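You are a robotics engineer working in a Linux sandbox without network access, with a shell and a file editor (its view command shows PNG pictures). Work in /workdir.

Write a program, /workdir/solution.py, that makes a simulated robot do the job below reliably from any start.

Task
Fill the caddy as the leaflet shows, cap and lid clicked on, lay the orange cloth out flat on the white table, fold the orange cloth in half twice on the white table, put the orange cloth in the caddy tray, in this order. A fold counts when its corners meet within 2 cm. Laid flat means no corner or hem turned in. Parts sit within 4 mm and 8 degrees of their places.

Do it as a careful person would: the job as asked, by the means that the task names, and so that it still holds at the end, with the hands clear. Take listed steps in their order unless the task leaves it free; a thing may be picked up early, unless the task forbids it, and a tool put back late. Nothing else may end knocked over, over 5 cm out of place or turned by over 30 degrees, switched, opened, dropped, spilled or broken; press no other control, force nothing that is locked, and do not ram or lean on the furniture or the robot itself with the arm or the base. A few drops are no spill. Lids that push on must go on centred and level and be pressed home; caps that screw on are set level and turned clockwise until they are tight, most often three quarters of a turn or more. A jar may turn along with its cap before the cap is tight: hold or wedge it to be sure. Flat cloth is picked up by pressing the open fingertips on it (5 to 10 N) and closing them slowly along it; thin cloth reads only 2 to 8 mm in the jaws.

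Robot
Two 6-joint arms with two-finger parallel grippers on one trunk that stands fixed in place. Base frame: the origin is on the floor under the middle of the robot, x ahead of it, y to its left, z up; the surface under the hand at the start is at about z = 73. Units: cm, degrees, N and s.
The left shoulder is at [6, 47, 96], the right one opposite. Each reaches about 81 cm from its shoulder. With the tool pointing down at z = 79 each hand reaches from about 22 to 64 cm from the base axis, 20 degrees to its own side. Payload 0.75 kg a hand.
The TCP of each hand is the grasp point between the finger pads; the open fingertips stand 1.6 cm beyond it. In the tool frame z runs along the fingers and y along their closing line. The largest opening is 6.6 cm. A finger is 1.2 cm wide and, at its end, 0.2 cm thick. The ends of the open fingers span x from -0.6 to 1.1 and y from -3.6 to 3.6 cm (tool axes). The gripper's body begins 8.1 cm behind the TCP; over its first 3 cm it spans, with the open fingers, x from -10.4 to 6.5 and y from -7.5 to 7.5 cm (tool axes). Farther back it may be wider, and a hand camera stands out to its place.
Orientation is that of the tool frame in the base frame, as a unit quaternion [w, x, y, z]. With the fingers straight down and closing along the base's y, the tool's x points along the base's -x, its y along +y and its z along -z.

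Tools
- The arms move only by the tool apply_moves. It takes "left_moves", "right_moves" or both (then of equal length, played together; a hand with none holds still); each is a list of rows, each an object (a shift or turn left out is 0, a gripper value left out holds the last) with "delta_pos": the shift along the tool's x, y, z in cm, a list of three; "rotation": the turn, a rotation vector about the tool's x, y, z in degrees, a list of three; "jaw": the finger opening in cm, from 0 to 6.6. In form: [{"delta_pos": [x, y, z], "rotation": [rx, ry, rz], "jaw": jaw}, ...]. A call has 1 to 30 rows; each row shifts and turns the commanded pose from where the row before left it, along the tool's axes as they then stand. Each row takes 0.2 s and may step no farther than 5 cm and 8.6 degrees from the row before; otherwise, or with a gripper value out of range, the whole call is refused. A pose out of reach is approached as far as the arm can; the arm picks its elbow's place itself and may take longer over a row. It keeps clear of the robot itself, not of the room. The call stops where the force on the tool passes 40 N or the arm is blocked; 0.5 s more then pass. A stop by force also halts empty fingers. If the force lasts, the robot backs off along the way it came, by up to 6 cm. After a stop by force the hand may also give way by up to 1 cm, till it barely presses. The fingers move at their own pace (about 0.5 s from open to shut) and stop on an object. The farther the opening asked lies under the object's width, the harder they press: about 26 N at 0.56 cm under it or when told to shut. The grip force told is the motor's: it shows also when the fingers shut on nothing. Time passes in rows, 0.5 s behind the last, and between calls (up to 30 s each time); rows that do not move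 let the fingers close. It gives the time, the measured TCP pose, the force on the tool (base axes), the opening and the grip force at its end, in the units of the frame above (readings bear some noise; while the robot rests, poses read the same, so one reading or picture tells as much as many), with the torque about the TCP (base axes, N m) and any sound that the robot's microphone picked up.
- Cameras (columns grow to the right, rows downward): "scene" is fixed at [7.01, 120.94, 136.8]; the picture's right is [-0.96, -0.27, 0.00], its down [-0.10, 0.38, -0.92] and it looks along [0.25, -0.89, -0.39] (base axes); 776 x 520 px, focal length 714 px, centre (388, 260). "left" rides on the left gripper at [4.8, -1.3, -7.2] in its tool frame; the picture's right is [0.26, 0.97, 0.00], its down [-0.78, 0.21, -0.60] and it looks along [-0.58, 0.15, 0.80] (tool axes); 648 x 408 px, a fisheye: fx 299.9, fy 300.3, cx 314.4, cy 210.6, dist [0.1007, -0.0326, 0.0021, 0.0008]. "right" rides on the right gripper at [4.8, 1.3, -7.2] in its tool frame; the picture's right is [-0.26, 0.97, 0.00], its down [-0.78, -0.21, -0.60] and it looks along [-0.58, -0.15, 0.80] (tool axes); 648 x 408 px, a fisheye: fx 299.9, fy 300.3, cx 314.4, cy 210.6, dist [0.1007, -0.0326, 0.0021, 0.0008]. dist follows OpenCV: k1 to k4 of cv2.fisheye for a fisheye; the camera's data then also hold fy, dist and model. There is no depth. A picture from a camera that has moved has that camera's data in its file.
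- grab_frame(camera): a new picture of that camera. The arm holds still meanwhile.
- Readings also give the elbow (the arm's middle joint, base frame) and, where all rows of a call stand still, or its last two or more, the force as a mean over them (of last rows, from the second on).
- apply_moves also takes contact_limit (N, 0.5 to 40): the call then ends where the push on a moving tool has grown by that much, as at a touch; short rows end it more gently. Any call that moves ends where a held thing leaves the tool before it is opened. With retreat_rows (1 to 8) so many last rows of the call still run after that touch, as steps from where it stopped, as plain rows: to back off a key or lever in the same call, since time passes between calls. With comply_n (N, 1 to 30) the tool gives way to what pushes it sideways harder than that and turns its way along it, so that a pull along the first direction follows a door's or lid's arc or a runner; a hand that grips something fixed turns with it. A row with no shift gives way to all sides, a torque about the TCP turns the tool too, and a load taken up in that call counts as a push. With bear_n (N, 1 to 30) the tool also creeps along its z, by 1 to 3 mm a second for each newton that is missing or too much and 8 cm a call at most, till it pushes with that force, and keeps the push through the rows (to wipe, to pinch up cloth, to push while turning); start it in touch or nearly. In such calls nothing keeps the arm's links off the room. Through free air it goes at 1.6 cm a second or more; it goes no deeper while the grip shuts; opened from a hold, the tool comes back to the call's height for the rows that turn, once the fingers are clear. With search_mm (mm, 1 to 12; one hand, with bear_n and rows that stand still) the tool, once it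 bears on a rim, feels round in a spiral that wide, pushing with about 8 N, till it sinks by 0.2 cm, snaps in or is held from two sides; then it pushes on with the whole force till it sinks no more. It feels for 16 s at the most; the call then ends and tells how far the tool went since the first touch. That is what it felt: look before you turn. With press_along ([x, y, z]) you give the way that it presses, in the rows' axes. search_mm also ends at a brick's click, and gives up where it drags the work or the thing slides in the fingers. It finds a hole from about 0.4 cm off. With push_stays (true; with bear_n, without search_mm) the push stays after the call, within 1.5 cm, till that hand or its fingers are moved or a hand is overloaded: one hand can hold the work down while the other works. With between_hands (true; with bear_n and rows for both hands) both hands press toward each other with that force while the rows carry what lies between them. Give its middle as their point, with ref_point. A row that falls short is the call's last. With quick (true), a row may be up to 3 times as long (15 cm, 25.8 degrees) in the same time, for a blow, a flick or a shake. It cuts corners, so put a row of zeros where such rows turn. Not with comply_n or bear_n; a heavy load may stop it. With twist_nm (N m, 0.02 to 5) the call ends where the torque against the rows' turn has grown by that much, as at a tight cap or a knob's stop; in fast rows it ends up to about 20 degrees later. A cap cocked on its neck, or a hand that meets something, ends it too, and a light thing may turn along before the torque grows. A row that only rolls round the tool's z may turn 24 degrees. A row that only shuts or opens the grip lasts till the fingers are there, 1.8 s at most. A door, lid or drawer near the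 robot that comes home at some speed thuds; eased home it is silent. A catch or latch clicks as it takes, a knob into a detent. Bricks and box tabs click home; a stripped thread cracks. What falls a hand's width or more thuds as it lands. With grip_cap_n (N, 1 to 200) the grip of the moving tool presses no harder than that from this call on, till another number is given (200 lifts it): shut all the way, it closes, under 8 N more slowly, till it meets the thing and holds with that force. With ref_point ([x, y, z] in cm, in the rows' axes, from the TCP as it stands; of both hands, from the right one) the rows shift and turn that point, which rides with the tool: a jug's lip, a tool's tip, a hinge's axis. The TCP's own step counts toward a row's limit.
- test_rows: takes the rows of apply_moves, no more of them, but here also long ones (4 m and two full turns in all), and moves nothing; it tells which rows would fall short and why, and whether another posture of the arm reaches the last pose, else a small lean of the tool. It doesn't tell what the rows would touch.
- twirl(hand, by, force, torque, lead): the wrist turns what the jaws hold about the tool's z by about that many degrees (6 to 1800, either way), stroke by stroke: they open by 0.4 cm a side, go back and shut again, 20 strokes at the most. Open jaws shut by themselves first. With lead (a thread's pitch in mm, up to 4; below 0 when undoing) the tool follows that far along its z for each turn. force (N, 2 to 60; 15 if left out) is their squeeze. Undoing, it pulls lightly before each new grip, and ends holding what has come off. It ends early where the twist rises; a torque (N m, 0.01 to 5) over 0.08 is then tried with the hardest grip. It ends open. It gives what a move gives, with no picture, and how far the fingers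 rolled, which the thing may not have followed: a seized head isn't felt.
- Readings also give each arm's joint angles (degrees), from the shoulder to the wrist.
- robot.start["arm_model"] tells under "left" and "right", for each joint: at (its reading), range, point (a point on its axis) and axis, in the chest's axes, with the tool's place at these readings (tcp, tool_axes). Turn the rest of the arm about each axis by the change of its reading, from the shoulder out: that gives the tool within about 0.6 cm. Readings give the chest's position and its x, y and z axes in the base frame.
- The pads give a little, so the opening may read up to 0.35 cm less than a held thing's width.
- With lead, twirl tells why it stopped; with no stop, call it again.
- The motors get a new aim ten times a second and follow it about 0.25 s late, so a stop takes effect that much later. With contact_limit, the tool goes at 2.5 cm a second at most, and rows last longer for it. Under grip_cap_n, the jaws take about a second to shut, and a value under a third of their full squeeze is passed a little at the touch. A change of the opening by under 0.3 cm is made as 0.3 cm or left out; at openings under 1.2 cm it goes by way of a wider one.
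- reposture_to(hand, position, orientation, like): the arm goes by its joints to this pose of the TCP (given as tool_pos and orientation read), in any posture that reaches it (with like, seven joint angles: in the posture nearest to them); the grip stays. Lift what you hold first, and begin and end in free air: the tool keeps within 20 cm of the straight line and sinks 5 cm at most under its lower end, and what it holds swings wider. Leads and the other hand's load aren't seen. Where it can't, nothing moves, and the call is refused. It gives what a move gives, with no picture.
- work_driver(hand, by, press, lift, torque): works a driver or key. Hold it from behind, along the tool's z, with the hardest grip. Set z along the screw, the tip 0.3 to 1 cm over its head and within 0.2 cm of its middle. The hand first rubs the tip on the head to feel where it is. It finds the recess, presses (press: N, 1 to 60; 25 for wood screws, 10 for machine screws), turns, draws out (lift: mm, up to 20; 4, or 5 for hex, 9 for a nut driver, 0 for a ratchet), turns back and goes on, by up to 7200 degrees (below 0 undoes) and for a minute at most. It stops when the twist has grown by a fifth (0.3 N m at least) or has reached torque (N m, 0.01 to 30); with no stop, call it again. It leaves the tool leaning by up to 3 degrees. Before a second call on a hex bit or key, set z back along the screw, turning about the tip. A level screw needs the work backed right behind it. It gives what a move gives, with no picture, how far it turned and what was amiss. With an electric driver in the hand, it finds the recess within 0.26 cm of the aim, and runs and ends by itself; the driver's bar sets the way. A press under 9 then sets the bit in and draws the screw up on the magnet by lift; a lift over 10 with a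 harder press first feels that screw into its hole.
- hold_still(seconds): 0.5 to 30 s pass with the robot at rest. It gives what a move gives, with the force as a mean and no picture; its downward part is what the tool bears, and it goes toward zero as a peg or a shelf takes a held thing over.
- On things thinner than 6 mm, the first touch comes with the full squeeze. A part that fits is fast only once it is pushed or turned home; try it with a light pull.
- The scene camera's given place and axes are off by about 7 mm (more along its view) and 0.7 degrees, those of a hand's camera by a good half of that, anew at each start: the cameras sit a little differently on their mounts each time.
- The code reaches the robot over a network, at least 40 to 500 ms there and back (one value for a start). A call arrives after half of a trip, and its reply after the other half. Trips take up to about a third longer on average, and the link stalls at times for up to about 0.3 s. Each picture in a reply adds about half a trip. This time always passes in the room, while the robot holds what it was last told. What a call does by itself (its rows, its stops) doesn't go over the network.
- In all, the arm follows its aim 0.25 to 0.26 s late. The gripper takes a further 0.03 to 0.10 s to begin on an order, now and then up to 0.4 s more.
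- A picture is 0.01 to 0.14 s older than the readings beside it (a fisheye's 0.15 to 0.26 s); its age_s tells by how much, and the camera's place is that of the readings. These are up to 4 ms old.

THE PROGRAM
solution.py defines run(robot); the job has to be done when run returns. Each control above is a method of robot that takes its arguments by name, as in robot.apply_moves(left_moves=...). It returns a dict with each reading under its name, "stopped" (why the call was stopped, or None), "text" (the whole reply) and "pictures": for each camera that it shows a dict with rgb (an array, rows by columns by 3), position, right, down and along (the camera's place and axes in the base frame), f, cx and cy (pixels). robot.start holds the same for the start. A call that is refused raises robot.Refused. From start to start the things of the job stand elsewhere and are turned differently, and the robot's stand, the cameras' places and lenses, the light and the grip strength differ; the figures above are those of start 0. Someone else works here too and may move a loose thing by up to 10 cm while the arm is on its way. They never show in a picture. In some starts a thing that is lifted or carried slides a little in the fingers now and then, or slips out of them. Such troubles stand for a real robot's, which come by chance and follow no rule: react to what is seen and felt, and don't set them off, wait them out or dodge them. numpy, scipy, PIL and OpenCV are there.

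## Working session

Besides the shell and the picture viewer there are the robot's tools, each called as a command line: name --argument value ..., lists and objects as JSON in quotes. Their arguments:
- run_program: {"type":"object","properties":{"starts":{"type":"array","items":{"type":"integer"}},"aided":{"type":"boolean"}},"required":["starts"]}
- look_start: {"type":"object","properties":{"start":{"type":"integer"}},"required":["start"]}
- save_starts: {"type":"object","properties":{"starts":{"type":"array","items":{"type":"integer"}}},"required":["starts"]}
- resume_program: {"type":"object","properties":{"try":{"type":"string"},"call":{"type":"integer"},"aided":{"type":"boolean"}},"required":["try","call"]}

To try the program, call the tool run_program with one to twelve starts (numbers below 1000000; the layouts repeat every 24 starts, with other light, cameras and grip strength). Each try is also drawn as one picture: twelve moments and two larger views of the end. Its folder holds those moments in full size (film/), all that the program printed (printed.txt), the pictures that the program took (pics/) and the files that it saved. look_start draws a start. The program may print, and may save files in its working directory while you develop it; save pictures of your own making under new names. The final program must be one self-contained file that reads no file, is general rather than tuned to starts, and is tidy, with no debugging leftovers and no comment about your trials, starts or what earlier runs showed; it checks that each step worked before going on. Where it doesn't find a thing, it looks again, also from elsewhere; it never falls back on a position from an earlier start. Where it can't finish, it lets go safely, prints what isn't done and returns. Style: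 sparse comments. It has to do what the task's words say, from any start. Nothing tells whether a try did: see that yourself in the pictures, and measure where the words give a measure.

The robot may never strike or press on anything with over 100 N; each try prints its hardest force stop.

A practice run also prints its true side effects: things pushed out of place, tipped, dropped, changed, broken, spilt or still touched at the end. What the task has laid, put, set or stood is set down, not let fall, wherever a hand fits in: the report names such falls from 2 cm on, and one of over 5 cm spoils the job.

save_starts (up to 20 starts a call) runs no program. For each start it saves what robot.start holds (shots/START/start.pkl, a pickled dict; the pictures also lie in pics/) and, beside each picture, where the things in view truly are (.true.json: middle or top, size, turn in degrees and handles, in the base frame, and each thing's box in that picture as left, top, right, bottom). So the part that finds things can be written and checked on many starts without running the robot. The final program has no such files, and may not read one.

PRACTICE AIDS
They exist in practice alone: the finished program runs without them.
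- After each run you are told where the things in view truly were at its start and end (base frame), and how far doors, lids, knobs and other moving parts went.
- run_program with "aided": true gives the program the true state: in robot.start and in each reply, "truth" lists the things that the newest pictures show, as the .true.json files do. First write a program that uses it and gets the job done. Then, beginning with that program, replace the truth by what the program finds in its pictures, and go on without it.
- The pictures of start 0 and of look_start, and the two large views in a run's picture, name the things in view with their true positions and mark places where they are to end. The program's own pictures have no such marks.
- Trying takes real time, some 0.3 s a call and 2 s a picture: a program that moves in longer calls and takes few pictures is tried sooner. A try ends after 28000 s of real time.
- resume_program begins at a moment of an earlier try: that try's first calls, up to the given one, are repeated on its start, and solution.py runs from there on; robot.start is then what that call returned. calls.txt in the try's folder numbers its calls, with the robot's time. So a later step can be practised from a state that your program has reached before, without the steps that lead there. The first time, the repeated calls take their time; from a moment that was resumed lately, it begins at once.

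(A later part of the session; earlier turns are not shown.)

```bash
cd /workdir; cat exp/common.py exp/clothlog.py exp/g1.py exp/m1.py mk.sh; cat tmp/rv.py tmp/b1.py; python3 tmp/sm.py 054 | head -80
```

```text
import pickle, time, os


class Logged:
    def __init__(self, robot):
        self._r = robot; self.start = robot.start; self.Refused = robot.Refused
        self._f = open('log.pkl', 'wb'); self.n = 0; self.t0 = time.time(); self.last = robot.start; self.truth = {}
        self._dump('start', {}, robot.start)
    def _dump(self, name, kw, r):
        r = dict(r)
        for t in r.get('truth') or []: self.truth[t['name']] = t
        if r.get('pictures'):
            r['pictures'] = {c: dict(p, rgb=None) for c, p in r['pictures'].items()}
        pickle.dump((self.n, name, kw, r, time.time() - self.t0), self._f); self._f.flush()
    def __getattr__(self, name):
        fn = getattr(self._r, name)
        def call(**kw):
            r = fn(**kw); self.n += 1; self.last = r
            self._dump(name, kw, r)
            if r.get('stopped') or 'out of reach' in r['text']: note(self.n, 'STOP', (r.get('stopped') or '')[:90] or [l for l in r['text'].split(chr(10)) if 'out of reach' in l][0][:120])
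            return r
        return call

np.set_printoptions(precision=2, suppress=True, linewidth=170)
START = int(os.getcwd().split('start')[-1]) if 'start' in os.getcwd() else -1
_notes = open('notes.txt', 'w')
def note(*a):
    print(*[round(float(x), 2) if isinstance(x, (float, np.floating)) else x for x in a], file=_notes, flush=True)


def cloth(robot):
    t = robot.truth['orange cloth']
    return np.array(t['own_corners']), t


def spread_of(robot):
    C = cloth(robot)[0]; return np.array(sorted(norm(C[i] - C[j]) for i in range(4) for j in range(i))).round(1)


def dump_state(c, **more):
    st = dict(arms={a.side: {k: v for k, v in vars(a).items() if k not in ('rig', 'mount')} for a in c.arms},
              mounts={a.side: vars(a.mount) for a in c.arms}, caddy=vars(c.caddy), truth=c.robot.truth, n=c.robot.n,
              parts=[(p.base, p.placed, p.foot, p.hidden) for p in c.parts],
              cell={k: v for k, v in vars(c).items() if k not in ('robot', 'left', 'right', 'arms', 'caddy', 'parts', 'views')}, **more)
    pickle.dump(st, open('state%03d.pkl' % c.robot.n, 'wb'))


def restore(robot, path):
    st = pickle.load(open(path, 'rb'))
    c = object.__new__(Cell); c.robot = robot; vars(c).update(st['cell']); c.views = []
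    for side in ('left', 'right'):
        a = object.__new__(Arm); vars(a).update(st['arms'][side]); a.rig = c
        a.mount = object.__new__(Mount); vars(a.mount).update(st['mounts'][side])
        setattr(c, side, a)
    c.arms = (c.left, c.right); c.caddy = Caddy(); vars(c.caddy).update(st['caddy']); c.parts = make_parts()
    for p, s in zip(c.parts, st['parts']): p.base, p.placed, p.foot, p.hidden = s
    for k, t in st['truth'].items(): robot.truth.setdefault(k, t)
    robot.n = st['n']
    return c, st


def clear_parts(c):
    o = c.caddy.origin; last = None
    for n in ['screen spray', 'putty tin', 'spray cap', 'putty lid']:
        t = c.robot.truth.get(n)
        if t is None or t['centre'][1] < o[1] + 9.5: continue
        p = vec(*t['centre']); z = 77 if n == 'screen spray' else 73.2
        arm = c.right if p[1] < 0 else c.left
        if last not in (None, arm): c.park(last)
        last = arm
        q = arm.tip_at(at(p, z)); arm.go(raised(q, 14), raised(q, 3), q, jaw=6.6, step=4.8); arm.jaw(0, rest=1)
        g = arm.tip_at(vec(o[0] - 24.5, p[1], z + 14), None)
        arm.go(raised(q, 12), g, step=4.8); arm.jaw(6.6)

def plan_pic(v, x=(20, 66), y=(-32, 36), cell=0.16):
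    g = np.stack(np.meshgrid(np.arange(x[1], x[0], -cell), np.arange(y[1], y[0], -cell), indexing='ij'), -1)
    px = v.pixels(np.dstack([g, np.full(g.shape[:2], 73.2)]))
    im = sample(v.rgb / v.white * 215, px); ok = v.sees(px)
    return np.clip(im, 0, 255)[:, :, ::-1], ok, lambda p: tuple(int(round(a)) for a in ((y[1] - p[1]) / cell, (x[1] - p[0]) / cell))


class Enough(Exception): pass


class Watched(Folding):
    k = 0; im = None; LIMIT = 99; CAP = 1e9; PICS = False
    def save(self):
        if self.im is not None: cv2.imwrite('s%02d.png' % self.k, self.im)
    def dump(self):
        dump_state(self.cell, work={k: v for k, v in vars(self).items() if k not in ('cell', 'left', 'right', 'views', 'im', 'f')})
    def survey(self):
        S = super().survey(); robot = self.cell.robot
        y = round(S.middle[1])
        a, oa, f = plan_pic(self.views[-1][0], y=(y - 23, y + 23))
        self.im = np.ascontiguousarray(a.astype(np.uint8)); self.f = f; self.k += 1
        txt = ''; q, stray = S.quad()
        if self.k == 1: note('ROOM', self.front, self.right_end, self.left_end)
        shape = '' if q is None else 'sides %s diag %s stray %.1f' % (np.linalg.norm(q - np.roll(q, 1, 0), axis=1).round(1), np.linalg.norm(q - np.roll(q, 2, 0), axis=1)[:2].round(1), stray)
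        if 'orange cloth' in robot.truth:
            C, t = cloth(robot); txt = '%.2f' % t['lies_open']
            for i, p in enumerate(C): cv2.circle(self.im, f(p), 3, [(255, 0, 0), (255, 255, 0), (255, 0, 255), (255, 255, 255)][i], -1 if p[2] < 73.22 else 1)
            note(robot.n, 'SURVEY', self.k, 'area', S.area / 729, 'open', txt, C.round(1).ravel(), spread_of(robot), shape if S.area > 0.8 * 729 else '', 't', round(time.time() - robot.t0))
        else: note(robot.n, 'SURVEY', self.k, 'area', S.area / 729, shape)
        for c in S.corners: cv2.circle(self.im, f(c.p), 1, (0, 200, 0), -1)
        cv2.putText(self.im, '%d/%d a%.2f %s' % (START, self.k, S.area / 729, txt), (4, 14), 0, .5, (0, 0, 255), 1)
        self.save(); self.dump(); pickle.dump(S, open('sheet%02d.pkl' % self.k, 'wb')) if False else None
        if (self.k > self.LIMIT or time.time() - robot.t0 > self.CAP) and not getattr(self, 'folding', 0) and not self.is_flat(S) or time.time() - robot.t0 > self.CAP + 900: raise Enough()
        return S
    def note_grasp(self, g, attempt):
        arm = g.arm; s = g.stance; line = toward(s.q[3] + 90) * s.opening / 2; t = arm.tip[:2]
        note(self.cell.robot.n, ' ', type(g).__name__, arm.side[0], attempt, 'corner', g.corner.round(1), 'off', (arm.tip - tip_of(s.q)).round(1), 'yaw', round(s.q[3]), 'skew', s.skew, 'pitch', s.pitch,
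             'op', s.opening, *(('depth', g.depth, 'inset', g.inset, 'level', g.level, 'margin', g.margin_note) if isinstance(g, Hem) else ()), 'GAP', arm.gap)
        col = ((0, 0, 0) if isinstance(g, Pinch) else (200, 0, 0)) if arm.gap > 0.07 else (0, 0, 255)
        cv2.line(self.im, self.f(t + line), self.f(t - line), col, 2); cv2.putText(self.im, '%.2f' % arm.gap, self.f(t + (1.5, 2)), 0, .35, col, 1); self.save()
    def note_step(self, label, *a):
        c = self.cell; shown = label.split()[0] in self.PICS if self.PICS else False
        if shown: min(c.arms, key=lambda x: (x.gap > 2, x.sign)).look()
        fresh = (shown or label.startswith('landed') or label.startswith('land ') or label.startswith('trail')) and 'orange cloth' in c.robot.truth
        note(c.robot.n, '  ', label, *a, *['%s %s %.2f' % (x.side[0].upper(), x.tip.round(1), x.gap) for x in c.arms if x.gap < 2], '|', ' '.join(str(p) for p in cloth(c.robot)[0]) if fresh else '')
    def lay_flat(self, ready):
        self.folding = 0; r = super().lay_flat(ready); self.folding = 1
        return r
    def shake_out(self, sheet):
        note('  SHAKE'); return super().shake_out(sheet)


def run(robot):
    robot = Logged(robot)
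    import traceback
    try:
        c = Cell(robot)
        c.calibrate()
        sh, x = c.fit_note
        note('caddy', c.caddy.origin[:2], c.caddy.yaw, sh, x[3:15].round(1), np.abs(x[15:]).max())
        try:
            Filling(c).fill(); note(robot.n, 'FILLED', round(time.time() - robot.t0))
        except Exception:
            note(traceback.format_exc()); c.right.jaw(6.6); c.park(*c.arms)
        w = Watched(c); w.CAP = 2700; w.PICS = ('down', 'released')
        w.finish()
        note('END', c.caddy.local(cloth(robot)[0]).ravel(), spread_of(robot), round(time.time() - robot.t0))
    except Exception:
        note(traceback.format_exc())


import json
def variant():
    L = json.load(open('/workdir/tmp/variants.json')); v = L.pop(0); json.dump(L, open('/workdir/tmp/variants.json', 'w')); return v


def trial(w, hem, V, held):
    c, arm = w.cell, hem.arm
    hem.MARGIN = V.get('margin', 1.0); hem.FORCE = V.get('F', 14); hem.wanted = (V.get('inset', 2.8), V.get('depth', 2.3))
    base = hem.roll
    hem.roll = lambda gap, attempt: min(V.get('most', 16), math.degrees(V['h'] / max(gap, 0.1))) if 'h' in V else base(gap, 0)
    hem.pull = lambda opening: opening * V.get('pull', 0.72) + V.get('drag', 0)
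    hem.stance = None
    assert w.plan([hem], held)
    w.hover([hem]); hem.follow(Sheet(*w.views, [arm.look()], level=TABLE + 0.3), 3.0); assert w.plan([hem], held)
    q = hem.stance.q
    c.go({arm: [raised(q, 3.2)]}, jaw=hem.stance.opening); c.creep({arm: raised(q, 0.9)}, 0.7, False)
    arm.press(hem.FORCE, rest=4); hem.pinned()
    T = lambda: cloth(c.robot)[0].ravel()
    note(c.robot.n, 'pinned depth', hem.depth, 'inset', hem.inset, 'margin', hem.margin_note, 'tip', arm.tip, arm.now[3:], T())
    if V.get('drag'):
        d = V['drag']; c.press({arm: arm.rows([hem.rolled(arm.aim, 0, d * s) for s in (.25, .5, .75, 1, 1)])}, hem.FORCE); arm.look()
        note(c.robot.n, 'dragged', arm.tip, T())
    hem.pull = lambda opening: opening * V.get('pull', 0.72)
    shares = np.r_[np.linspace(1, 0, int(arm.gap / V.get('step', 0.45)) + 2)[1:], 0, 0]
    q, gap = arm.aim, arm.gap; n = len(shares) - 2
    actual = (arm.now[4:] - hem.stance.pitch * toward(hem.stance.q[3])) @ hem.line()
    poses = [hem.rolled(q, hem.roll(gap * s, 0) + hem.DEFLECTION * (1 - s) - actual, hem.pull(gap) * (1 - s)) for s in shares]
    for part in ((slice(0, n // 2), slice(n // 2, None)) if V.get('chunks') else [slice(0, None)]):
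        st = c.press({arm: [dict(r, jaw=float(gap * s)) for r, s in zip(arm.rows(poses[part]), shares[part])]}, hem.FORCE); arm.look()
        note(c.robot.n, 'gap', arm.gap, st and st[:20], arm.tip, arm.now[3:], T())
    if st: arm.jaw(0, rest=1)
    for k in range(V.get('chew', 0)):
        if arm.gap < 0.4: break
        q = arm.aim
        if k % 2 == 0: st = c.press({arm: arm.rows([tip_pose(tip_of(q), q[3] + t, q[4:]) for t in (8, 16, 8, 0, -8, -16, -8, 0, 0)], 0)}, 6)
        else: st = c.press({arm: [{'jaw': 1.4}, {'jaw': 0.0}, {'jaw': 0.0}]}, 6)
        note(c.robot.n, 'chew', k, arm.gap, st and st[:20], arm.tip, T())
        if st: arm.jaw(0, rest=1)
    p0 = arm.tip[:2]
    for ahead, z in V.get('way', ((3, 8),)):
        arm.go(hem.pose(p0 + ahead * hem.inward, z, -8), step=2.2, rest=1); arm.look()
        note(c.robot.n, 'up', z, arm.gap, arm.tip, T())


def run(robot):
    robot = Logged(robot)
    import traceback
    try:
        V = variant(); note('VARIANT', V)
        c, st = restore(robot, '/workdir/runs/042_start110/state250.pkl')
        for a in c.arms: a.read(robot.start) if a.side + '_tool_pos' in robot.start else None
        w = Watched(c); vars(w).update(st['work']); w.CAP = 1e9; w.k = 0; w.im = np.zeros((9, 9, 3), np.uint8); w.f = lambda p: (0, 0)
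        w.views = [[c.right.look()]]; sheet = Sheet(*w.views)
        hems, targets = w.far_hems(sheet, box_of(sheet), 2)
        held = []
        if 'spine' in V:
            r = hems[1]; r.wanted = (V.get('rinset', 1.7), 2.3); r.stance = None; hems[0].stance = None; w.plan(hems)
            assert w.take([r]); held = [r]; ahead, aside, z = V['spine']
            c.right.go(r.pose(c.right.tip[:2] + ahead * r.inward + aside * r.along, z, -5, pitch=r.stance.pitch), step=1.5, rest=1)
            note(robot.n, 'spine', c.right.gap, c.right.tip, c.right.now[3:])
        else: c.park(c.right)
        trial(w, hems[0], V, held)
    except Exception:
        note(traceback.format_exc())
#!/bin/bash
# usage: mk.sh file...  -> solution.py
cd /workdir; cat "$@" > solution.py; python3 -m py_compile solution.py && rm -rf __pycache__ && wc -l solution.py
import sys; sys.path.insert(0,'/workdir/tmp')
from dev import *
import re
note=lambda *a:None
def C(l):
    v=re.findall(r'\[([^\]]*)\]',l.split('|')[-1]) if '|' in l else []
    return np.array([list(map(float,x.split())) for x in v]) if len(v)==4 else None
class Replay:
    def __init__(s,d):
        s.d=d; s.L=log(d); s.G=[e for e in s.L if e[1]=='grab_frame']
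        files=sorted([f for f in glob.glob(d+'/pics/*.png') if not os.path.basename(f).startswith('000')],key=lambda f:int(os.path.basename(f).split('_')[0]))
        s.files=dict(zip([e[0] for e in s.G],files[len(files)-len(s.G):])); s.notes=open(d+'/notes.txt').read().split('\n')
        s.states=sorted(int(f[-7:-4]) for f in glob.glob(d+'/state*.pkl'))
    def view(s,n):
        st=pickle.load(open('%s/state%03d.pkl'%(s.d,max([k for k in s.states if k<=n] or s.states[:1])),'rb'))
        e=next(e for e in s.L if e[0]==n); side=e[2]['camera']
        r=[e[3] for e in s.L if e[0]<=n and 'left_tool_pos' in e[3]][-1]
        a=object.__new__(Arm); vars(a).update(st['arms'][side]); a.mount=object.__new__(Mount); vars(a.mount).update(st['mounts'][side]); a.read(r)
        return a,a.placed(View(dict(e[3]['pictures'][side],rgb=cv2.imread(s.files[n])[:,:,::-1])))
def plan(v,c,half=(12,12),level=73.3,cell=0.08):
    g=np.stack(np.meshgrid(np.arange(c[0]+half[0],c[0]-half[0],-cell),np.arange(c[1]+half[1],c[1]-half[1],-cell),indexing='ij'),-1)
    im=sample(v.rgb/v.white*215,v.pixels(np.dstack([g,np.full(g.shape[:2],level)])))
    return np.ascontiguousarray(np.clip(im,0,255)[:,:,::-1].astype(np.uint8)),lambda p:(int(round((c[1]+half[1]-p[1])/cell)),int(round((c[0]+half[0]-p[0])/cell)))
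from rv import *
ims=[]
for d in sorted(glob.glob('runs/054_start*')+glob.glob('runs/042_start*')):
    R=Replay(d); L=R.notes
    for k,l in enumerate(L):
        if 'FOLD1' not in l: continue
        j=max(i for i in range(k) if 'SURVEY' in L[i]); S=np.array(list(map(float,re.search(r'\[([^\]]*)\]',L[j]).group(1).split()))).reshape(4,3)
        o=np.argsort(S[:,0]); near=sorted(o[:2],key=lambda i:-S[i,1]); far=sorted(o[2:],key=lambda i:-S[i,1])
        dn=[l for l in L[j:k] if ' down ' in l]
        if not dn: continue
        fin=[C(l) for l in L[j:k] if 'landed' in l][-1]; e=(fin[far]-fin[near])
        n=int(dn[0].split()[0]); c=C(dn[0]); a,v=R.view(n); s=int(a.side=='right')
        sheet=Sheet([v],level=TABLE+0.6*(a.tip[2]-74.4)+0.3); inward=across(unit(c[near[0],:2]-c[near[1],:2])); al=-a.sign*-across(inward)*-1
        al=unit(c[near[1-s],:2]-c[near[s],:2]); seen=sheet.corner_near(c[near[s],:2],3)
        p=seen.p if seen else c[near[s],:2]
        ts=np.arange(8,18,0.05); bs=[]
        for off in (1.5,3,4.5):
            dep=sheet.depth(p+off*al-ts[:,None]*inward); bs.append(ts[np.argmax(dep<0)])
        print(d[5:8],d[-3:],a.side[0],'yaw %4.0f'%a.now[3],'seen',None if not seen else ((seen.p-c[near[s],:2]).round(1),round(seen.angle)),'b',np.round(bs,1),'e %.1f z %.1f'%(-e[s,:2]@inward,e[s,2]),'zb %.1f'%(c[near[s],2]-73),'-> b* %.2f'%(np.mean(bs[:2])+e[s,:2]@inward/2))
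054_start113 !opped in row 4 (right hand): i !force !force !topped in row 4 (right hand):  !force !force  |#1[161] 0.33 Pl:0.2 Pr:0.4 T19  |#2[181] 0.79 s1.3 Hl:0.16 Hr:0.2 T23  |#3[202] 0.98 s0.8  |#4[215] 0.98 s0.7 rp Hl:0.2 Hr:0.18 T22  |#5[240] 0.95 s1.1  |#6[253] 0.95 s0.7 Hl:0.18 Hr:0.2 !reach  |#7[303] 0.48  |#8[312] 0.48  |#9[324] 0.48 rp rp Hl:0.32 Hr:0.0 NOPLAN !reach  |#10[364] 0.46 rp rp rp rp Hl:0.0 Hr:0.0 NOPLAN  |#11[411] 0.49  |#12[420] 0.49 rp rp rp rp Hl:0.3 Hr:0.0 NOPLAN !reach  |#13[460] 0.45  |#14[469] 0.47  |#15[478] 0.49 rp rp rp rp Hl:0.24 Hr:0.16  |#16[533] 0.49
054_start114 !force !force !force  |#1[130] 0.24 Pl:0.28 Pr:0.0 Pr1:0.0 Pr2:0.0  |#2[159] 0.36 rp rp !reach Hl:0.31 Hr:0.15 T26  |#3[195] 0.53 Pl:0.22 Pr:0.25 T18  |#4[212] 0.76 rp Hl:0.15 Hr:0.15 !left T21  |#5[237] 0.29 Pl:0.31 Pr:0.22 T17  |#6[255] 0.32 Pl:0.19 Pr:0.25 T25  |#7[275] 0.41 Pl:0.15 Pr:0.15 T21  |#8[294] 0.61 Hl:0.25 Hr:0.19 T20  |#9[313] 0.91 s3.7 Hl:0.15 Hr:0.19 T24  |#10[333] 0.94 s0.9  |#11[352] 0.93 s0.6 Hl:0.25 Hr:0.15  |#12[395] 0.50  |#13[404] 0.49  |#14[413] 0.50 Hl:0.31 Hr:0.37 !reach  |#15[473] 0.26 Hr:0.19 END [4.38 8.52 1.7  7.54 0.74 1.1  4.97 9.22 1.1  4.78 8.82 2.  ] [0.6 1.  1.1 8.4 8.6 8.9] 2906
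054_start115 !opped in row 4 (right hand): i !force !force  |#1[124] 0.31 !left !left Pl:0.23 Pr:0.2 T28  |#2[151] 0.58 Pl:0.23 Pr:0.23 T20  |#3[168] 0.82 s0.6 Hl:0.16 Hr:0.2 T23  |#4[189] 0.97 s0.6  |#5[202] 0.97 s0.6 Hl:0.16 Hr:0.23  |#6[256] 0.51  |#7[269] 0.51 Hl:0.27 Hr:0.16  |#8[339] 0.29 rp Hr:0.66 END [3.46 8.33 1.6  3.87 4.73 1.9  2.66 7.83 0.7  5.46 7.34 0.7 ] [1.3 2.4 2.8 3.3 3.5 3.6] 1836
054_start116 !force !force  |#1[122] 0.23 Pl:0.25 Pr:0.17 T23  |#2[144] 0.60 Pl:0.22 Pr:0.22 T18  |#3[160] 0.76 Hl:0.25 Hr:0.17 T24  |#4[179] 0.96 s0.6  |#5[191] 0.96 s0.6 Hl:0.17 Hr:0.2  |#6[236] 0.50  |#7[246] 0.50  |#8[256] 0.50 Hl:0.25 Hr:0.2  |#9[305] 0.25 rp rp Hr:0.56 END [6.88 4.65 1.7  3.89 8.06 1.   5.19 7.66 1.2  3.99 7.06 1.2 ] [1.  1.3 1.4 3.5 3.8 4.6] 1773
054_start117 !opped in row 4 (right hand): i !force !force !force  |#1[137] 0.22 SHAKE Pr:0.36  |#2[150] 0.33 Pl:0.4 Pr:0.31 T29  |#3[169] 0.47 Pl:0.16 Pr:0.06 Pr1:0.28 T18  |#4[194] 0.40 Pl:0.19 Pr:0.19 T35  |#5[215] 0.37 Pl:0.23 Pr:0.2 T19  |#6[233] 0.58 Pl:0.39 Pr:0.23 T17  |#7[250] 0.71 Hl:0.16 Hr:0.2 T23  |#8[269] 0.95 s0.5  |#9[281] 0.95 s0.6 rp Hl:0.16 Hr:0.31 T24  |#10[305] 0.97 s2.4  |#11[317] 0.97 s2.3 Pl:0.2 Pr:0.34 !left T20  |#12[332] 0.31 Pl:0.31 Pr:0.35 T17  |#13[351] 0.31 Pl:0.28 Pr:0.34 T8  |#14[368] 0.30 !left Pl:0.21 Pr:0.42 T24  |#15[391] 0.28 !left Pl:0.18 Pr:0.39 T24  |#16[411] 0.35 Pl:0.21 Pr:0.16 T13  |#17[429] 0.57
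054_start118 !left raise Trouble('the caddy could not be made out') <run_path>.Trouble: the caddy could not be made out  |#1[50] 0.29 Pl:0.22 Pr:0.28 T26  |#2[72] 0.41 !left Pl:0.0 Pr:0.22 Pl1:0.0 Pl2:0.22 T16  |#3[106] 0.63 Hl:0.14 Hr:0.25 T19  |#4[130] 0.77 Pl:0.17 Pr:0.14 T18  |#5[147] 0.76 rp Hl:0.0 Hr:0.14 Hl1:0.17 T22  |#6[180] 0.94 s1.6  |#7[205] 0.94 s1.6 Hl:0.14 Hr:0.17 T23 !left  |#8[228] 0.26 Pl:0.17 Pr:0.22 T16  |#9[248] 0.21 Pl:0.22 Pr:0.0 Pr1:0.22 T16  |#10[274] 0.22 Pl:0.22 Pr:0.2 T18  |#11[292] 0.26 Pl:0.25 Pr:0.28 T18  |#12[310] 0.41 Pl:0.28 Pr:0.2 T8  |#13[328] 0.55 !left Pl:0.81 Pr:0.22 T20  |#14[354] 0.79 s2.5 Pl:0.14 Pr:0.73 T21  |#15[377] 0.83 s2.3
054_start119 !force !force  |#1[120] 0.22 Pl:0.41 Pr:0.48 T20  |#2[144] 0.33 Pl:0.22 Pr:0.18 T18  |#3[164] 0.32 !left Pl:0.41 Pr:0.22 T27  |#4[186] 0.22 Pl:0.55 Pr:0.18 T28  |#5[206] 0.25 Pl:0.22 Pr:0.18 T14  |#6[223] 0.63 Hl:0.18 Hr:0.18 T23  |#7[243] 0.93 s0.9  |#8[255] 0.93 s1.0 Hl:0.15 Hr:0.33  |#9[293] 0.50  |#10[302] 0.49  |#11[311] 0.50  |#12[320] 0.50  |#13[329] 0.50 Hl:0.26 Hr:0.33  |#14[389] 0.26 Hr:0.89 END [4.12 6.76 1.5  3.53 6.99 1.4  5.52 6.69 1.9  3.63 6.88 1.  ] [0.4 0.6 0.7 1.5 2.1 2.1] 2580
054_start120 !force !force !force  |#1[126] 0.30 Pl:0.86 Pr:0.16 T31  |#2[151] 0.45 Pl:0.32 Pr:0.32 T16  |#3[167] 0.76 s3.0 Hl:0.16 Hr:0.22 T24  |#4[188] 0.95 s1.4  |#5[207] 0.95 s1.3 rp Hl:0.24 Hr:0.2 T24  |#6[233] 0.96 s1.0  |#7[245] 0.96 s1.4 rp Hl:0.16 Hr:0.16  |#8[281] 0.51  |#9[290] 0.51  |#10[299] 0.51 Hl:0.8 Hr:0.22  |#11[369] 0.29 rp rp Hr:0.36 END [4.01 7.05 1.9  4.62 7.24 0.7  5.59 5.43 0.7  2.5  5.98 0.6 ] [1.4 2.1 2.3 2.5 2.6 3.1] 2132
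054_start121 !force !force !force !force !force  |#1[134] 0.30 SHAKE Pr:0.0 Pr1:0.62  |#2[155] 0.22 Pl:0.18 Pr:0.42 T19  |#3[174] 0.48 !left Pl:0.2 Pr:0.22 T17  |#4[193] 0.76 Hl:0.16 Hr:0.18 T24  |#5[212] 0.93 s0.7  |#6[224] 0.93 s0.8 rp Hl:0.16 Hr:0.22 T23  |#7[248] 0.97 s0.9  |#8[267] 0.96 s0.4 Hl:0.2 Hr:0.18  |#9[312] 0.50  |#10[321] 0.50  |#11[330] 0.50  |#12[339] 0.50 Hl:0.4 Hr:0.24 !reach  |#13[428] 0.28 Hr:0.42 END [5.45 7.34 1.   5.55 7.34 1.1  4.81 8.82 1.8  6.53 4.16 2.4 ] [0.1 1.8 1.8 3.6 3.6 5. ] 2362
054_start122 !opped in row 4 (right hand): i !force !force !opped in row 4 (right hand): i !force  |#1[128] 0.24 Pl:0.21 Pr:0.18 T30  |#2[152] 0.66 Hl:0.21 Hr:0.21 T24  |#3[171] 0.94 s1.1  |#4[195] 0.94 s0.9 Hl:0.21 Hr:0.18 T22  |#5[214] 0.96 s1.3  |#6[226] 0.96 s1.4 rp Hl:0.29 Hr:0.18 T24  |#7[251] 0.94 s0.4  |#8[263] 0.94 s0.4 Hl:0.23 Hr:0.21  |#9[321] 0.52  |#10[330] 0.51  |#11[339] 0.47 Hl:0.23 Hr:0.21  |#12[409] 0.30 Pl:0.39 Pr:0.18 T15  |#13[426] 0.35 Pl:0.18 Pr:0.29 T22  |#14[444] 0.33 Pl:0.18 Pr:0.18 T15  |#15[460] 0.76 Hl:0.26 Hr:0.31 T24  |#16[481] 0.95 s0.6  |#17[493] 0.95 s0.6 Hl:0.18 Hr:0.18  |#18[536] 0.51  |#19[545] 0.50  |#20[554] 0.47 rp !reach Hl:0.23 Hr:0.18 !reach raise Trouble('the cloth was not found') <run_path>.Trouble: the cloth was not found
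054_start123 !force !force  |#1[128] 0.22 Pl:0.22 Pr:0.22 T14  |#2[147] 0.73 Hl:0.2 Hr:0.18 T24  |#3[167] 0.94 s0.5  |#4[179] 0.94 s0.7 !reach Hl:0.15 Hr:0.17  |#5[212] 0.51  |#6[221] 0.48 Hl:0.22 Hr:0.29 !reach  |#7[268] 0.26  |#8[270] 0.26 Pl:0.18 Pr:0.0 Pr1:0.0 Pr2:0.0  |#9[297] 0.26 rp rp rp rp Hl:0.0 Hr:0.0 NOPLAN !reach raise Trouble('the cloth was not found') <run_path>.Trouble: the cloth was not found
054_start124 !force !force !force  |#1[135] 0.26 Pl:0.17 Pr:0.17 T30  |#2[160] 0.54 !left Pl:0.17 Pr:0.17 T22  |#3[179] 0.74 Hl:0.17 Hr:0.23 !left T30  |#4[203] 0.28 SHAKE Pl:0.2  |#5[216] 0.22 SHAKE Pl:0.32  |#6[229] 0.25 SHAKE Pl:0.0 Pl1:0.81  |#7[250] 0.25 SHAKE Pl:0.2  |#8[263] 0.23 SHAKE Pl:0.29  |#9[276] 0.24 SHAKE Pl:0.29  |#10[289] 0.22 SHAKE Pl:0.26  |#11[302] 0.23 SHAKE Pl:0.2  |#12[317] 0.27 SHAKE Pl:0.32  |#13[333] 0.30 SHAKE Pl:0.23  |#14[349] 0.26 Pl:0.38 Pr:0.38 T14  |#15[368] 0.37 !reach Pl:0.29 Pr:0.0 Pr1:0.35 T19  |#16[393] 0.45
```

```bash
cd /workdir; cat tmp/f1.py tmp/f2.py; python3 tmp/f1.py 054; python3 tmp/f2.py 054
```

```text
import sys,glob,re,numpy as np
np.set_printoptions(precision=1,suppress=True,linewidth=200,sign=' ')
def C(l):
    v=re.findall(r'\[([^\]]*)\]',l.split('|')[-1]) if '|' in l else []
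    return np.array([list(map(float,x.split())) for x in v]) if len(v)==4 else None
f=lambda v:'(%s)'%','.join('%.1f'%x for x in v)
for d in sorted(glob.glob('runs/%s_start*'%sys.argv[1])):
    L=[l for l in open(d+'/notes.txt')]; 
    for k,l in enumerate(L):
        if 'FOLD1' not in l: continue
        j=max(i for i in range(k) if 'SURVEY' in L[i]); S=np.array(list(map(float,re.search(r'\[([^\]]*)\]',L[j]).group(1).split()))).reshape(4,3)
        o=np.argsort(S[:,0]); near=sorted(o[:2],key=lambda i:-S[i,1]); far=sorted(o[2:],key=lambda i:-S[i,1])
        for s,side in enumerate('lr'):
            out=[]
            for l in L[j:k]:
                w=l.split(); c=C(l)
                if w[1]=='Hem' and w[2]==side: out.append('p%s s%s d%s i%s g%s'%(w[w.index('pitch')+1],w[w.index('skew')+1],w[w.index('depth')+1][:3],w[w.index('inset')+1][:3],w[-1]))
                if c is None: continue
                if w[1]=='land' and w[2]==side:
                    m=re.search(r'seen \(array\(\[([^\]]*)\]\), (\d+)',l); seen='see'+(f(np.array(list(map(float,m.group(1).split(','))))-c[near[s],:2])+m.group(2) if m else '-')
                    out.append(seen)
                if w[1]=='down':
                    tip=np.array(list(map(float,re.search(side.upper()+r' \[([^\]]*)\]',l).group(1).split())))
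                    out.append('tip'+f(tip-c[near[s]]))
                if w[1] in('down','released') or w[1]=='landed' and w[2]==side: out.append(w[1][:3]+f(c[far[s]]-c[near[s]])+('c'+w[w.index('creased')+1][:3] if 'creased' in w else ''))
            print(d[-3:],side,*out)
import sys,glob,re,numpy as np
def C(l):
    v=re.findall(r'\[([^\]]*)\]',l.split('|')[-1])
    if len(v)!=4: return ''
    c=np.array([list(map(float,x.split())) for x in v]); d=np.sort([np.linalg.norm(c[i]-c[j]) for i in range(4) for j in range(i)])
    return 'd%s'%(d[:2].round(1) if d[-1]>20 else d[[2,-1]].round(1))
for d in sorted(glob.glob('runs/%s_start*'%sys.argv[1])):
    if len(sys.argv)>2 and d[-3:] not in sys.argv[2:]: continue
    on=False; o=[]
    for l in open(d+'/notes.txt'):
        w=l.split()
        if len(w)<2: continue
        if w[1]=='FOLD1': on=True; o.append('\n  [%s]F1 %s'%(w[0],w[2])); continue
        if w[1]=='taut': on=False
        if not on: continue
        if w[1]=='SURVEY':
            m=re.findall(r'\[([^\]]*)\]',l); s=list(map(float,m[1].split())); o.append('S%s'%(s[:2] if s[-1]>20 else [s[2],s[-1]]))
        elif w[1]=='box': o.append('%sx%s'%(w[2][:4],w[4][:4]))
        elif w[1]=='slide1': o.append('SL')
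        elif w[1]=='Hem': o.append('H%s%s(p%s s%s d%s g%s)'%(w[2],w[3],w[w.index('pitch')+1],w[w.index('skew')+1],w[w.index('depth')+1][:3],w[-1]))
        elif w[1]=='chew': o.append('chew')
        elif w[1]=='land' and w[2]=='low': o.append('low %s %s'%(w[3],C(l)))
        elif w[1]=='LEFT': o.append('BACK')
        elif w[1] in('down','released'): o.append(w[1][:3]+' '+C(l))
        elif w[1]=='landed' and 'creased' in w: o.append('%s%s c%s %s'%(w[2],w[3],w[w.index('creased')+1],C(l)))
        elif w[1]=='landed': o.append('TRAY '+' '.join(w[4:]).split('|')[0]+C(l))
        elif w[1]=='FOLD2': o.append('[%s]F2 %s\n    '%(w[0],w[2]))
    print(d[-3:],*o)
113 l p0 s0 d1.9 i3.6 g0.18 see(-0.2,-0.7)89 see(-0.2,-0.7)86 tip(1.7,-4.9,0.9) dow(2.9,-0.8,1.4) rel(-0.2,-1.4,2.1) lan(-0.2,-1.4,2.1)c0.9 lan(-0.9,-1.2,1.6)c0.4
113 r p24 s-10 d2.0 i2.8 g0.2 see(0.5,-0.1)94 see- tip(2.1,2.8,0.9) dow(2.1,0.9,0.9) rel(0.8,0.7,1.2) lan(0.8,0.7,1.1)c3.2 lan(-0.9,0.3,1.2)c0.0
114 l p12 s0 d2.7 i2.7 g0.25 see(0.1,-0.6)96 see(0.1,-0.7)96 tip(2.5,-3.7,0.6) dow(1.9,-1.2,0.9) rel(-0.2,-0.5,-0.1) lan(-0.2,-0.5,-0.1)c0.5
114 r p16 s0 d2.2 i3.0 g0.15 see- see- tip(3.2,3.4,0.8) dow(3.2,1.8,0.9) rel(2.5,1.7,1.8) lan(2.5,1.7,1.8)c3.6 lan(0.9,0.5,1.7)c0.9
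115 l p12 s0 d2.5 i3.4 g0.16 see(0.2,0.0)97 see- tip(2.2,-3.0,0.7) dow(1.4,-0.1,1.4) rel(-2.1,0.2,0.4) lan(-2.1,0.2,0.4)c0.6 lan(-2.3,0.4,0.3)c0.0
115 r p16 s0 d2.2 i3.1 g0.23 see(0.2,0.2)92 see(0.2,0.3)93 tip(4.5,4.3,1.4) dow(5.3,2.2,2.7) rel(-1.3,2.9,-0.2) lan(-1.1,2.9,-0.5)c2.4 lan(-1.2,2.6,-1.1)c0.6
116 l p0 s0 d2.0 i3.2 g0.17 see(-0.1,0.0)87 see(-0.1,0.1)88 tip(2.6,-3.1,1.2) dow(3.9,-1.2,1.0) rel(1.6,-0.4,2.1) lan(1.6,-0.4,2.1)c1.3 lan(0.7,0.2,1.4)c1.0
116 r p24 s-20 d2.0 i3.8 g0.2 see(0.6,-0.1)92 see(0.6,0.0)94 tip(2.0,4.2,1.3) dow(2.5,2.1,1.4) rel(-0.7,1.2,1.4) lan(-0.8,1.2,1.4)c0.8 lan(-1.3,0.7,0.9)c0.7
119 l p0 s0 d2.1 i3.7 g0.15 see(-1.5,-0.7)110 see(-1.3,-0.1)99 tip(1.4,-4.4,-0.8) dow(1.7,-0.5,0.4) rel(-2.1,-0.9,-0.6) lan(-2.1,-0.9,-0.6)c0.0
119 r p32 s0 d2.1 i4.1 g0.33 see(0.2,-0.2)91 see(0.3,0.2)87 tip(2.5,4.6,0.0) dow(1.3,0.1,0.6) rel(0.7,-0.1,-0.8) lan(0.7,-0.1,-0.8)c0.8 lan(1.1,-0.1,-0.9)c0.7
120 l p0 s0 d1.5 i3.2 g0.16 see(0.1,-0.3)91 see(0.1,0.0)83 tip(1.5,-3.5,1.1) dow(1.5,-1.7,3.0) rel(-1.4,-1.8,0.5) lan(-1.4,-1.8,0.5)c0.0
120 r p24 s-20 d1.3 i3.2 g0.16 see- see- tip(1.3,4.2,1.2) dow(-0.2,1.4,2.5) rel(-2.7,0.3,-0.4) lan(-2.7,0.3,-0.4)c0.0
121 l p12 s0 d2.5 i2.8 g0.2 see(0.1,0.5)90 see(0.2,0.5)89 tip(2.7,-2.9,1.3) dow(3.7,-0.7,1.5) rel(0.0,-0.6,1.4) lan(0.0,-0.6,1.4)c2.1 lan(-0.5,-0.2,0.7)c0.8
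121 r p12 s0 d2.6 i2.8 g0.18 see(0.5,0.0)90 see(0.5,0.0)92 tip(3.3,2.9,0.4) dow(3.6,1.1,0.4) rel(1.6,1.6,1.5) lan(1.7,1.6,1.5)c1.2 lan(0.5,0.7,1.4)c0.9
122 l p20 s0 d2.3 i3.6 g0.23 see(0.2,0.2)91 see(0.2,0.3)92 tip(2.5,-3.2,0.1) dow(3.1,-0.7,1.5) rel(-0.7,-0.6,0.1) lan(-0.7,-0.6,0.1)c4.2 lan(-1.7,0.0,-0.1)c0.0
122 r p24 s-10 d2.1 i2.8 g0.21 see(-0.5,-0.2)93 see(-0.7,-0.1)93 tip(1.6,2.7,1.2) dow(1.1,1.0,3.1) rel(-1.1,0.3,0.0) lan(-1.1,0.3,0.0)c1.6 lan(-2.2,0.1,0.0)c2.0 lan(-2.4,-0.2,0.0)c0.0
122 l p20 s0 d2.0 i2.5 g0.18 see(0.0,-0.5)90 see(0.0,-0.4)90 tip(2.2,-2.7,1.1) dow(1.8,-1.8,2.2) rel(1.0,-0.8,0.1) lan(1.0,-0.8,0.1)c2.6 lan(1.3,-0.5,0.3)c0.6
122 r p24 s-20 d2.3 i2.3 g0.18 see(-0.4,-0.4)94 see(-0.3,-0.2)96 tip(1.9,2.3,0.6) dow(1.7,0.4,2.0) rel(0.9,-0.7,0.0) lan(0.8,-0.7,0.0)c0.0
123 l p16 s0 d1.8 i2.9 g0.15 see(0.0,-0.5)92 see- tip(1.4,-3.2,1.0) dow(1.4,0.5,2.3) rel(-2.2,0.4,0.0) lan(-2.2,0.4,0.0)c0.0
123 r p20 s-10 d1.8 i2.7 g0.17 see(0.4,0.1)92 see(0.5,0.1)91 tip(2.6,3.0,1.7) dow(2.2,0.9,2.6) rel(-1.3,0.5,0.5) lan(-1.3,0.5,0.5)c0.0
113 
  [301]F1 True S[1.5, 2.2] 27.9x13.2 SL S[1.6, 2.2] 27.5x13.7 SL S[1.5, 2.2] 27.4x13.7 l0 c1.67 d[1.5 2.2] l1 c1.44 d[1.5 2. ] Hl0(p-4 s0 d3.7 g0.32) Hr0(p-24 s-20 d3.9 g0.0) [359]F2 None
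     S[1.4, 2.2] 27.3x13.6 l0 c1.38 d[1.4 2.2] l1 c0.65 d[1.5 2.1] Hl0(p-4 s0 d2.5 g0.0) Hr0(p-24 s-40 d2.0 g0.0) [408]F2 None
     S[1.4, 2.6] 27.3x14.4 SL S[1.5, 2.7] 27.3x14.5 l0 c0.0 d[1.5 2.7] Hl0(p0 s0 d7.1 g0.3) Hr0(p-28 s-20 d2.4 g0.0) [458]F2 None
     S[1.4, 2.8] 27.5x14.8 SL S[1.4, 3.2] 27.1x14.4 SL S[1.4, 2.9] 27.1x14.5 l0 c2.82 d[1.4 2.9] l1 c0.0 d[1.4 2.7] chew Hl0(p-4 s0 d4.0 g0.24) Hr0(p-24 s-20 d2.2 g0.16) low 3.24 d[2.1 6.2] BACK [528]F2 None
     S[1.9, 2.1]
114 
  [393]F1 True S[0.5, 2.0] 28.4x13.5 SL S[0.4, 2.0] 27.7x13.6 SL S[0.5, 2.1] 27.7x13.4 l0 c0.0 d[0.5 2.1] Hl0(p0 s0 d3.5 g0.31) Hr0(p-36 s-20 d2.4 g0.37) low 0.0 d[1.3 2.2] dow d[7.6 9.2] rel d[4.4 8.9] l0 c2.48 d[3.8 8.9] l1 c1.35 d[2.4 5.8] r0 c2.55 d[2.4 5.8] r1 c0.0 d[2.4 6. ] [471]F2 True
     S[2.4, 6.0] 14.3x13.5 Hr0(p20 s0 d2.6 g0.19) TRAY [-9.26 -6.35] [6.05 8.73] 0.73 d[1.3 5.5] SL TRAY [-8.84 -6.71] [7.77 8.7 ] 0.79 d[1.1 8.9] 14.9x14.9
115 
  [250]F1 True S[2.2, 3.1] 28.4x14.1 SL S[2.1, 2.7] 28.0x14.6 l0 c0.71 d[2.1 2.7] chew Hl0(p0 s0 d3.8 g0.27) Hr0(p-28 s-20 d2.0 g0.16) low 0.0 d[2.5 3. ] dow d[5.6 6.8] rel d[3.  4.6] l0 c2.28 d[3.  4.6] l1 c0.78 d[3.3 4.4] r0 c2.71 d[3.3 4.4] r1 c2.06 d[3.2 4.8] r2 c2.08 d[3.3 4.9] r3 c1.63 d[3.2 4.7] [337]F2 True
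     S[3.2, 4.7] 15.7x15.0 Hr0(p32 s0 d2.7 g0.66) TRAY [-9.38 -8.82] [7.72 8.15] 0.73 d[2.8 4.1] SL TRAY [-9.27 -8.53] [8.03 8.17] 0.77 d[2.8 3.8] SL TRAY [-9.26 -8.43] [8.12 8.32] 0.78 d[2.8 3.6] 15.0x14.8
116 
  [234]F1 True S[1.6, 1.7] 28.2x13.6 SL S[1.5, 1.8] 28.0x13.7 SL S[1.6, 2.0] 27.8x14.1 l0 c0.0 d[1.6 2. ] Hl0(p-8 s0 d3.3 g0.25) Hr0(p-24 s-20 d2.4 g0.2) low 0.0 d[0.6 1.8] dow d[3.6 4.3] rel d[1.6 3.2] l0 c2.64 d[1.6 3.2] l1 c0.82 d[1.4 2.3] r0 c1.28 d[1.4 2.3] [302]F2 True
     S[1.4, 2.3] 14.5x13.9 Hr0(p20 s-10 d2.5 g0.56) TRAY [-8.45 -7.29] [6.66 7.83] 0.76 d[1.4 4.6] 15.0x14.9
117
118
119 
  [291]F1 True S[1.4, 2.5] 28.3x14.2 SL S[1.3, 2.2] 28.0x13.8 SL S[1.4, 2.3] 28.2x13.8 SL S[1.5, 2.2] 27.9x13.8 SL S[1.4, 2.2] 27.8x13.9 l0 c0.88 d[1.4 2.2] Hl0(p-8 s20 d3.6 g0.26) Hr0(p-24 s-10 d2.7 g0.33) low 0.0 d[1.6 3.5] dow d[4.6 5.3] rel d[1.4 2.5] l0 c3.57 d[1.4 2.5] l1 c1.03 d[1.6 2.6] r0 c4.12 d[1.6 2.6] r1 c0.0 d[1.6 2.7] [387]F2 True
     S[1.6, 2.7] 15.0x13.9 Hr0(p20 s0 d2.8 g0.89) TRAY [-8.81 -6.6 ] [7.01 7.42] 0.81 d[0.7 2.1] 15.0x13.9
120 
  [279]F1 True S[2.3, 2.7] 28.3x14.3 SL S[2.3, 2.6] 27.5x14.3 SL S[2.3, 2.6] 27.8x14.5 l0 c1.0 d[2.3 2.6] l1 c0.0 d[2.2 2.6] chew Hl0(p-8 s0 d3.2 g0.8) Hr0(p-24 s-10 d2.5 g0.22) low 0.0 d[19.7 19.8] dow d[3.5 4.5] rel d[2.6 4.2] l0 c1.61 d[2.6 4.2] l1 c0.0 d[2.3 3.9] r0 c2.27 d[2.3 3.9] r1 c3.4 d[2.3 3.9] r2 c0.53 d[2.4 4. ] [367]F2 True
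     S[2.4, 4.0] 14.9x14.2 Hr0(p24 s0 d0.9 g0.36) TRAY [-9.52 -9.97] [6.33 6.05] 0.69 d[2.2 4.1] SL TRAY [-9.11 -8.29] [6.99 6.98] 0.76 d[2.3 3.1] 15.1x13.8
121 
  [310]F1 True S[0.9, 1.6] 28.0x13.4 SL S[0.8, 1.7] 27.2x13.2 SL S[0.8, 1.7] 27.3x13.3 SL S[0.8, 1.6] 27.1x13.5 l0 c0.82 d[0.8 1.6] Hl0(p-8 s0 d3.4 g0.4) Hr0(p-28 s0 d2.8 g0.24) low 0.0 d[1.  1.7] dow d[3.8 4.9] rel d[2.3 2.8] l0 c3.68 d[2.3 3.8] l1 c0.74 d[2.  2.7] r0 c2.69 d[2.  2.7] r1 c2.81 d[2.9 3. ] r2 c6.12 d[2.9 3. ] r3 c1.44 d[2.9 3. ] [426]F2 True
     S[2.9, 3.0] 14.4x13.9 Hr0(p20 s0 d2.9 g0.42) TRAY [-9.16 -7.09] [6.47 8.74] 0.75 d[2.3 2.9] SL TRAY [-8.27 -7.48] [7.66 8.32] 0.76 d[1.8 5. ] 15.8x14.3
122 
  [319]F1 True S[1.7, 2.4] 28.0x14.2 SL S[1.5, 2.3] 27.8x13.7 SL S[1.5, 2.7] 25.0x14.0 l0 c0.0 d[1.5 2.7] chew Hl0(p-4 s0 d3.4 g0.23) Hr0(p-32 s-30 d1.8 g0.21) low 0.0 d[1.6 2.8] dow d[7.7 8.5] rel d[3.5 5.1] l0 c4.46 d[3.5 5.1] l1 c2.69 d[2.9 4.3] l2 c3.75 d[2.7 4.2] l3 c3.81 d[2.8 4.3] [407]F2 False
     S[2.8, 4.3] 
  [534]F1 True S[1.1, 1.4] 27.8x14.0 SL S[1.0, 3.2] 27.3x13.5 SL S[0.8, 3.3] 26.4x13.9 l0 c2.31 d[0.8 3.3] l1 c2.24 d[0.6 3.1] Hl0(p-4 s0 d4.2 g0.23) Hr0(p-32 s-10 d2.1 g0.18) low 0.0 d[1.2 1.7] dow d[10.8 11.6] rel d[ 6. 10.] [598]F2 False
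    
123 
  [209]F1 True S[1.5, 2.2] 28.1x13.9 SL S[1.9, 2.1] 25.9x14.9 l0 c0.0 d[1.9 2.1] Hl0(p-4 s0 d3.5 g0.22) Hr0(p-32 s0 d2.6 g0.29) low 0.0 d[2.  2.4] dow d[4.9 6.8] rel d[4.9 7.2] l0 c4.48 d[5.7 7.4] l1 c1.63 d[3.5 4.7] l2 c1.56 d[3.5 4.7] l3 c1.79 d[3.5 4.7] r0 c0.0 d[3.5 4.7] [266]F2 True
     S[3.5, 4.7] 16.3x12.7 S[3.5, 4.7] S[3.1, 4.3] chew Hl0(p-4 s0 d3.4 g0.0) Hr0(p36 s0 d-8. g0.0)
124
```

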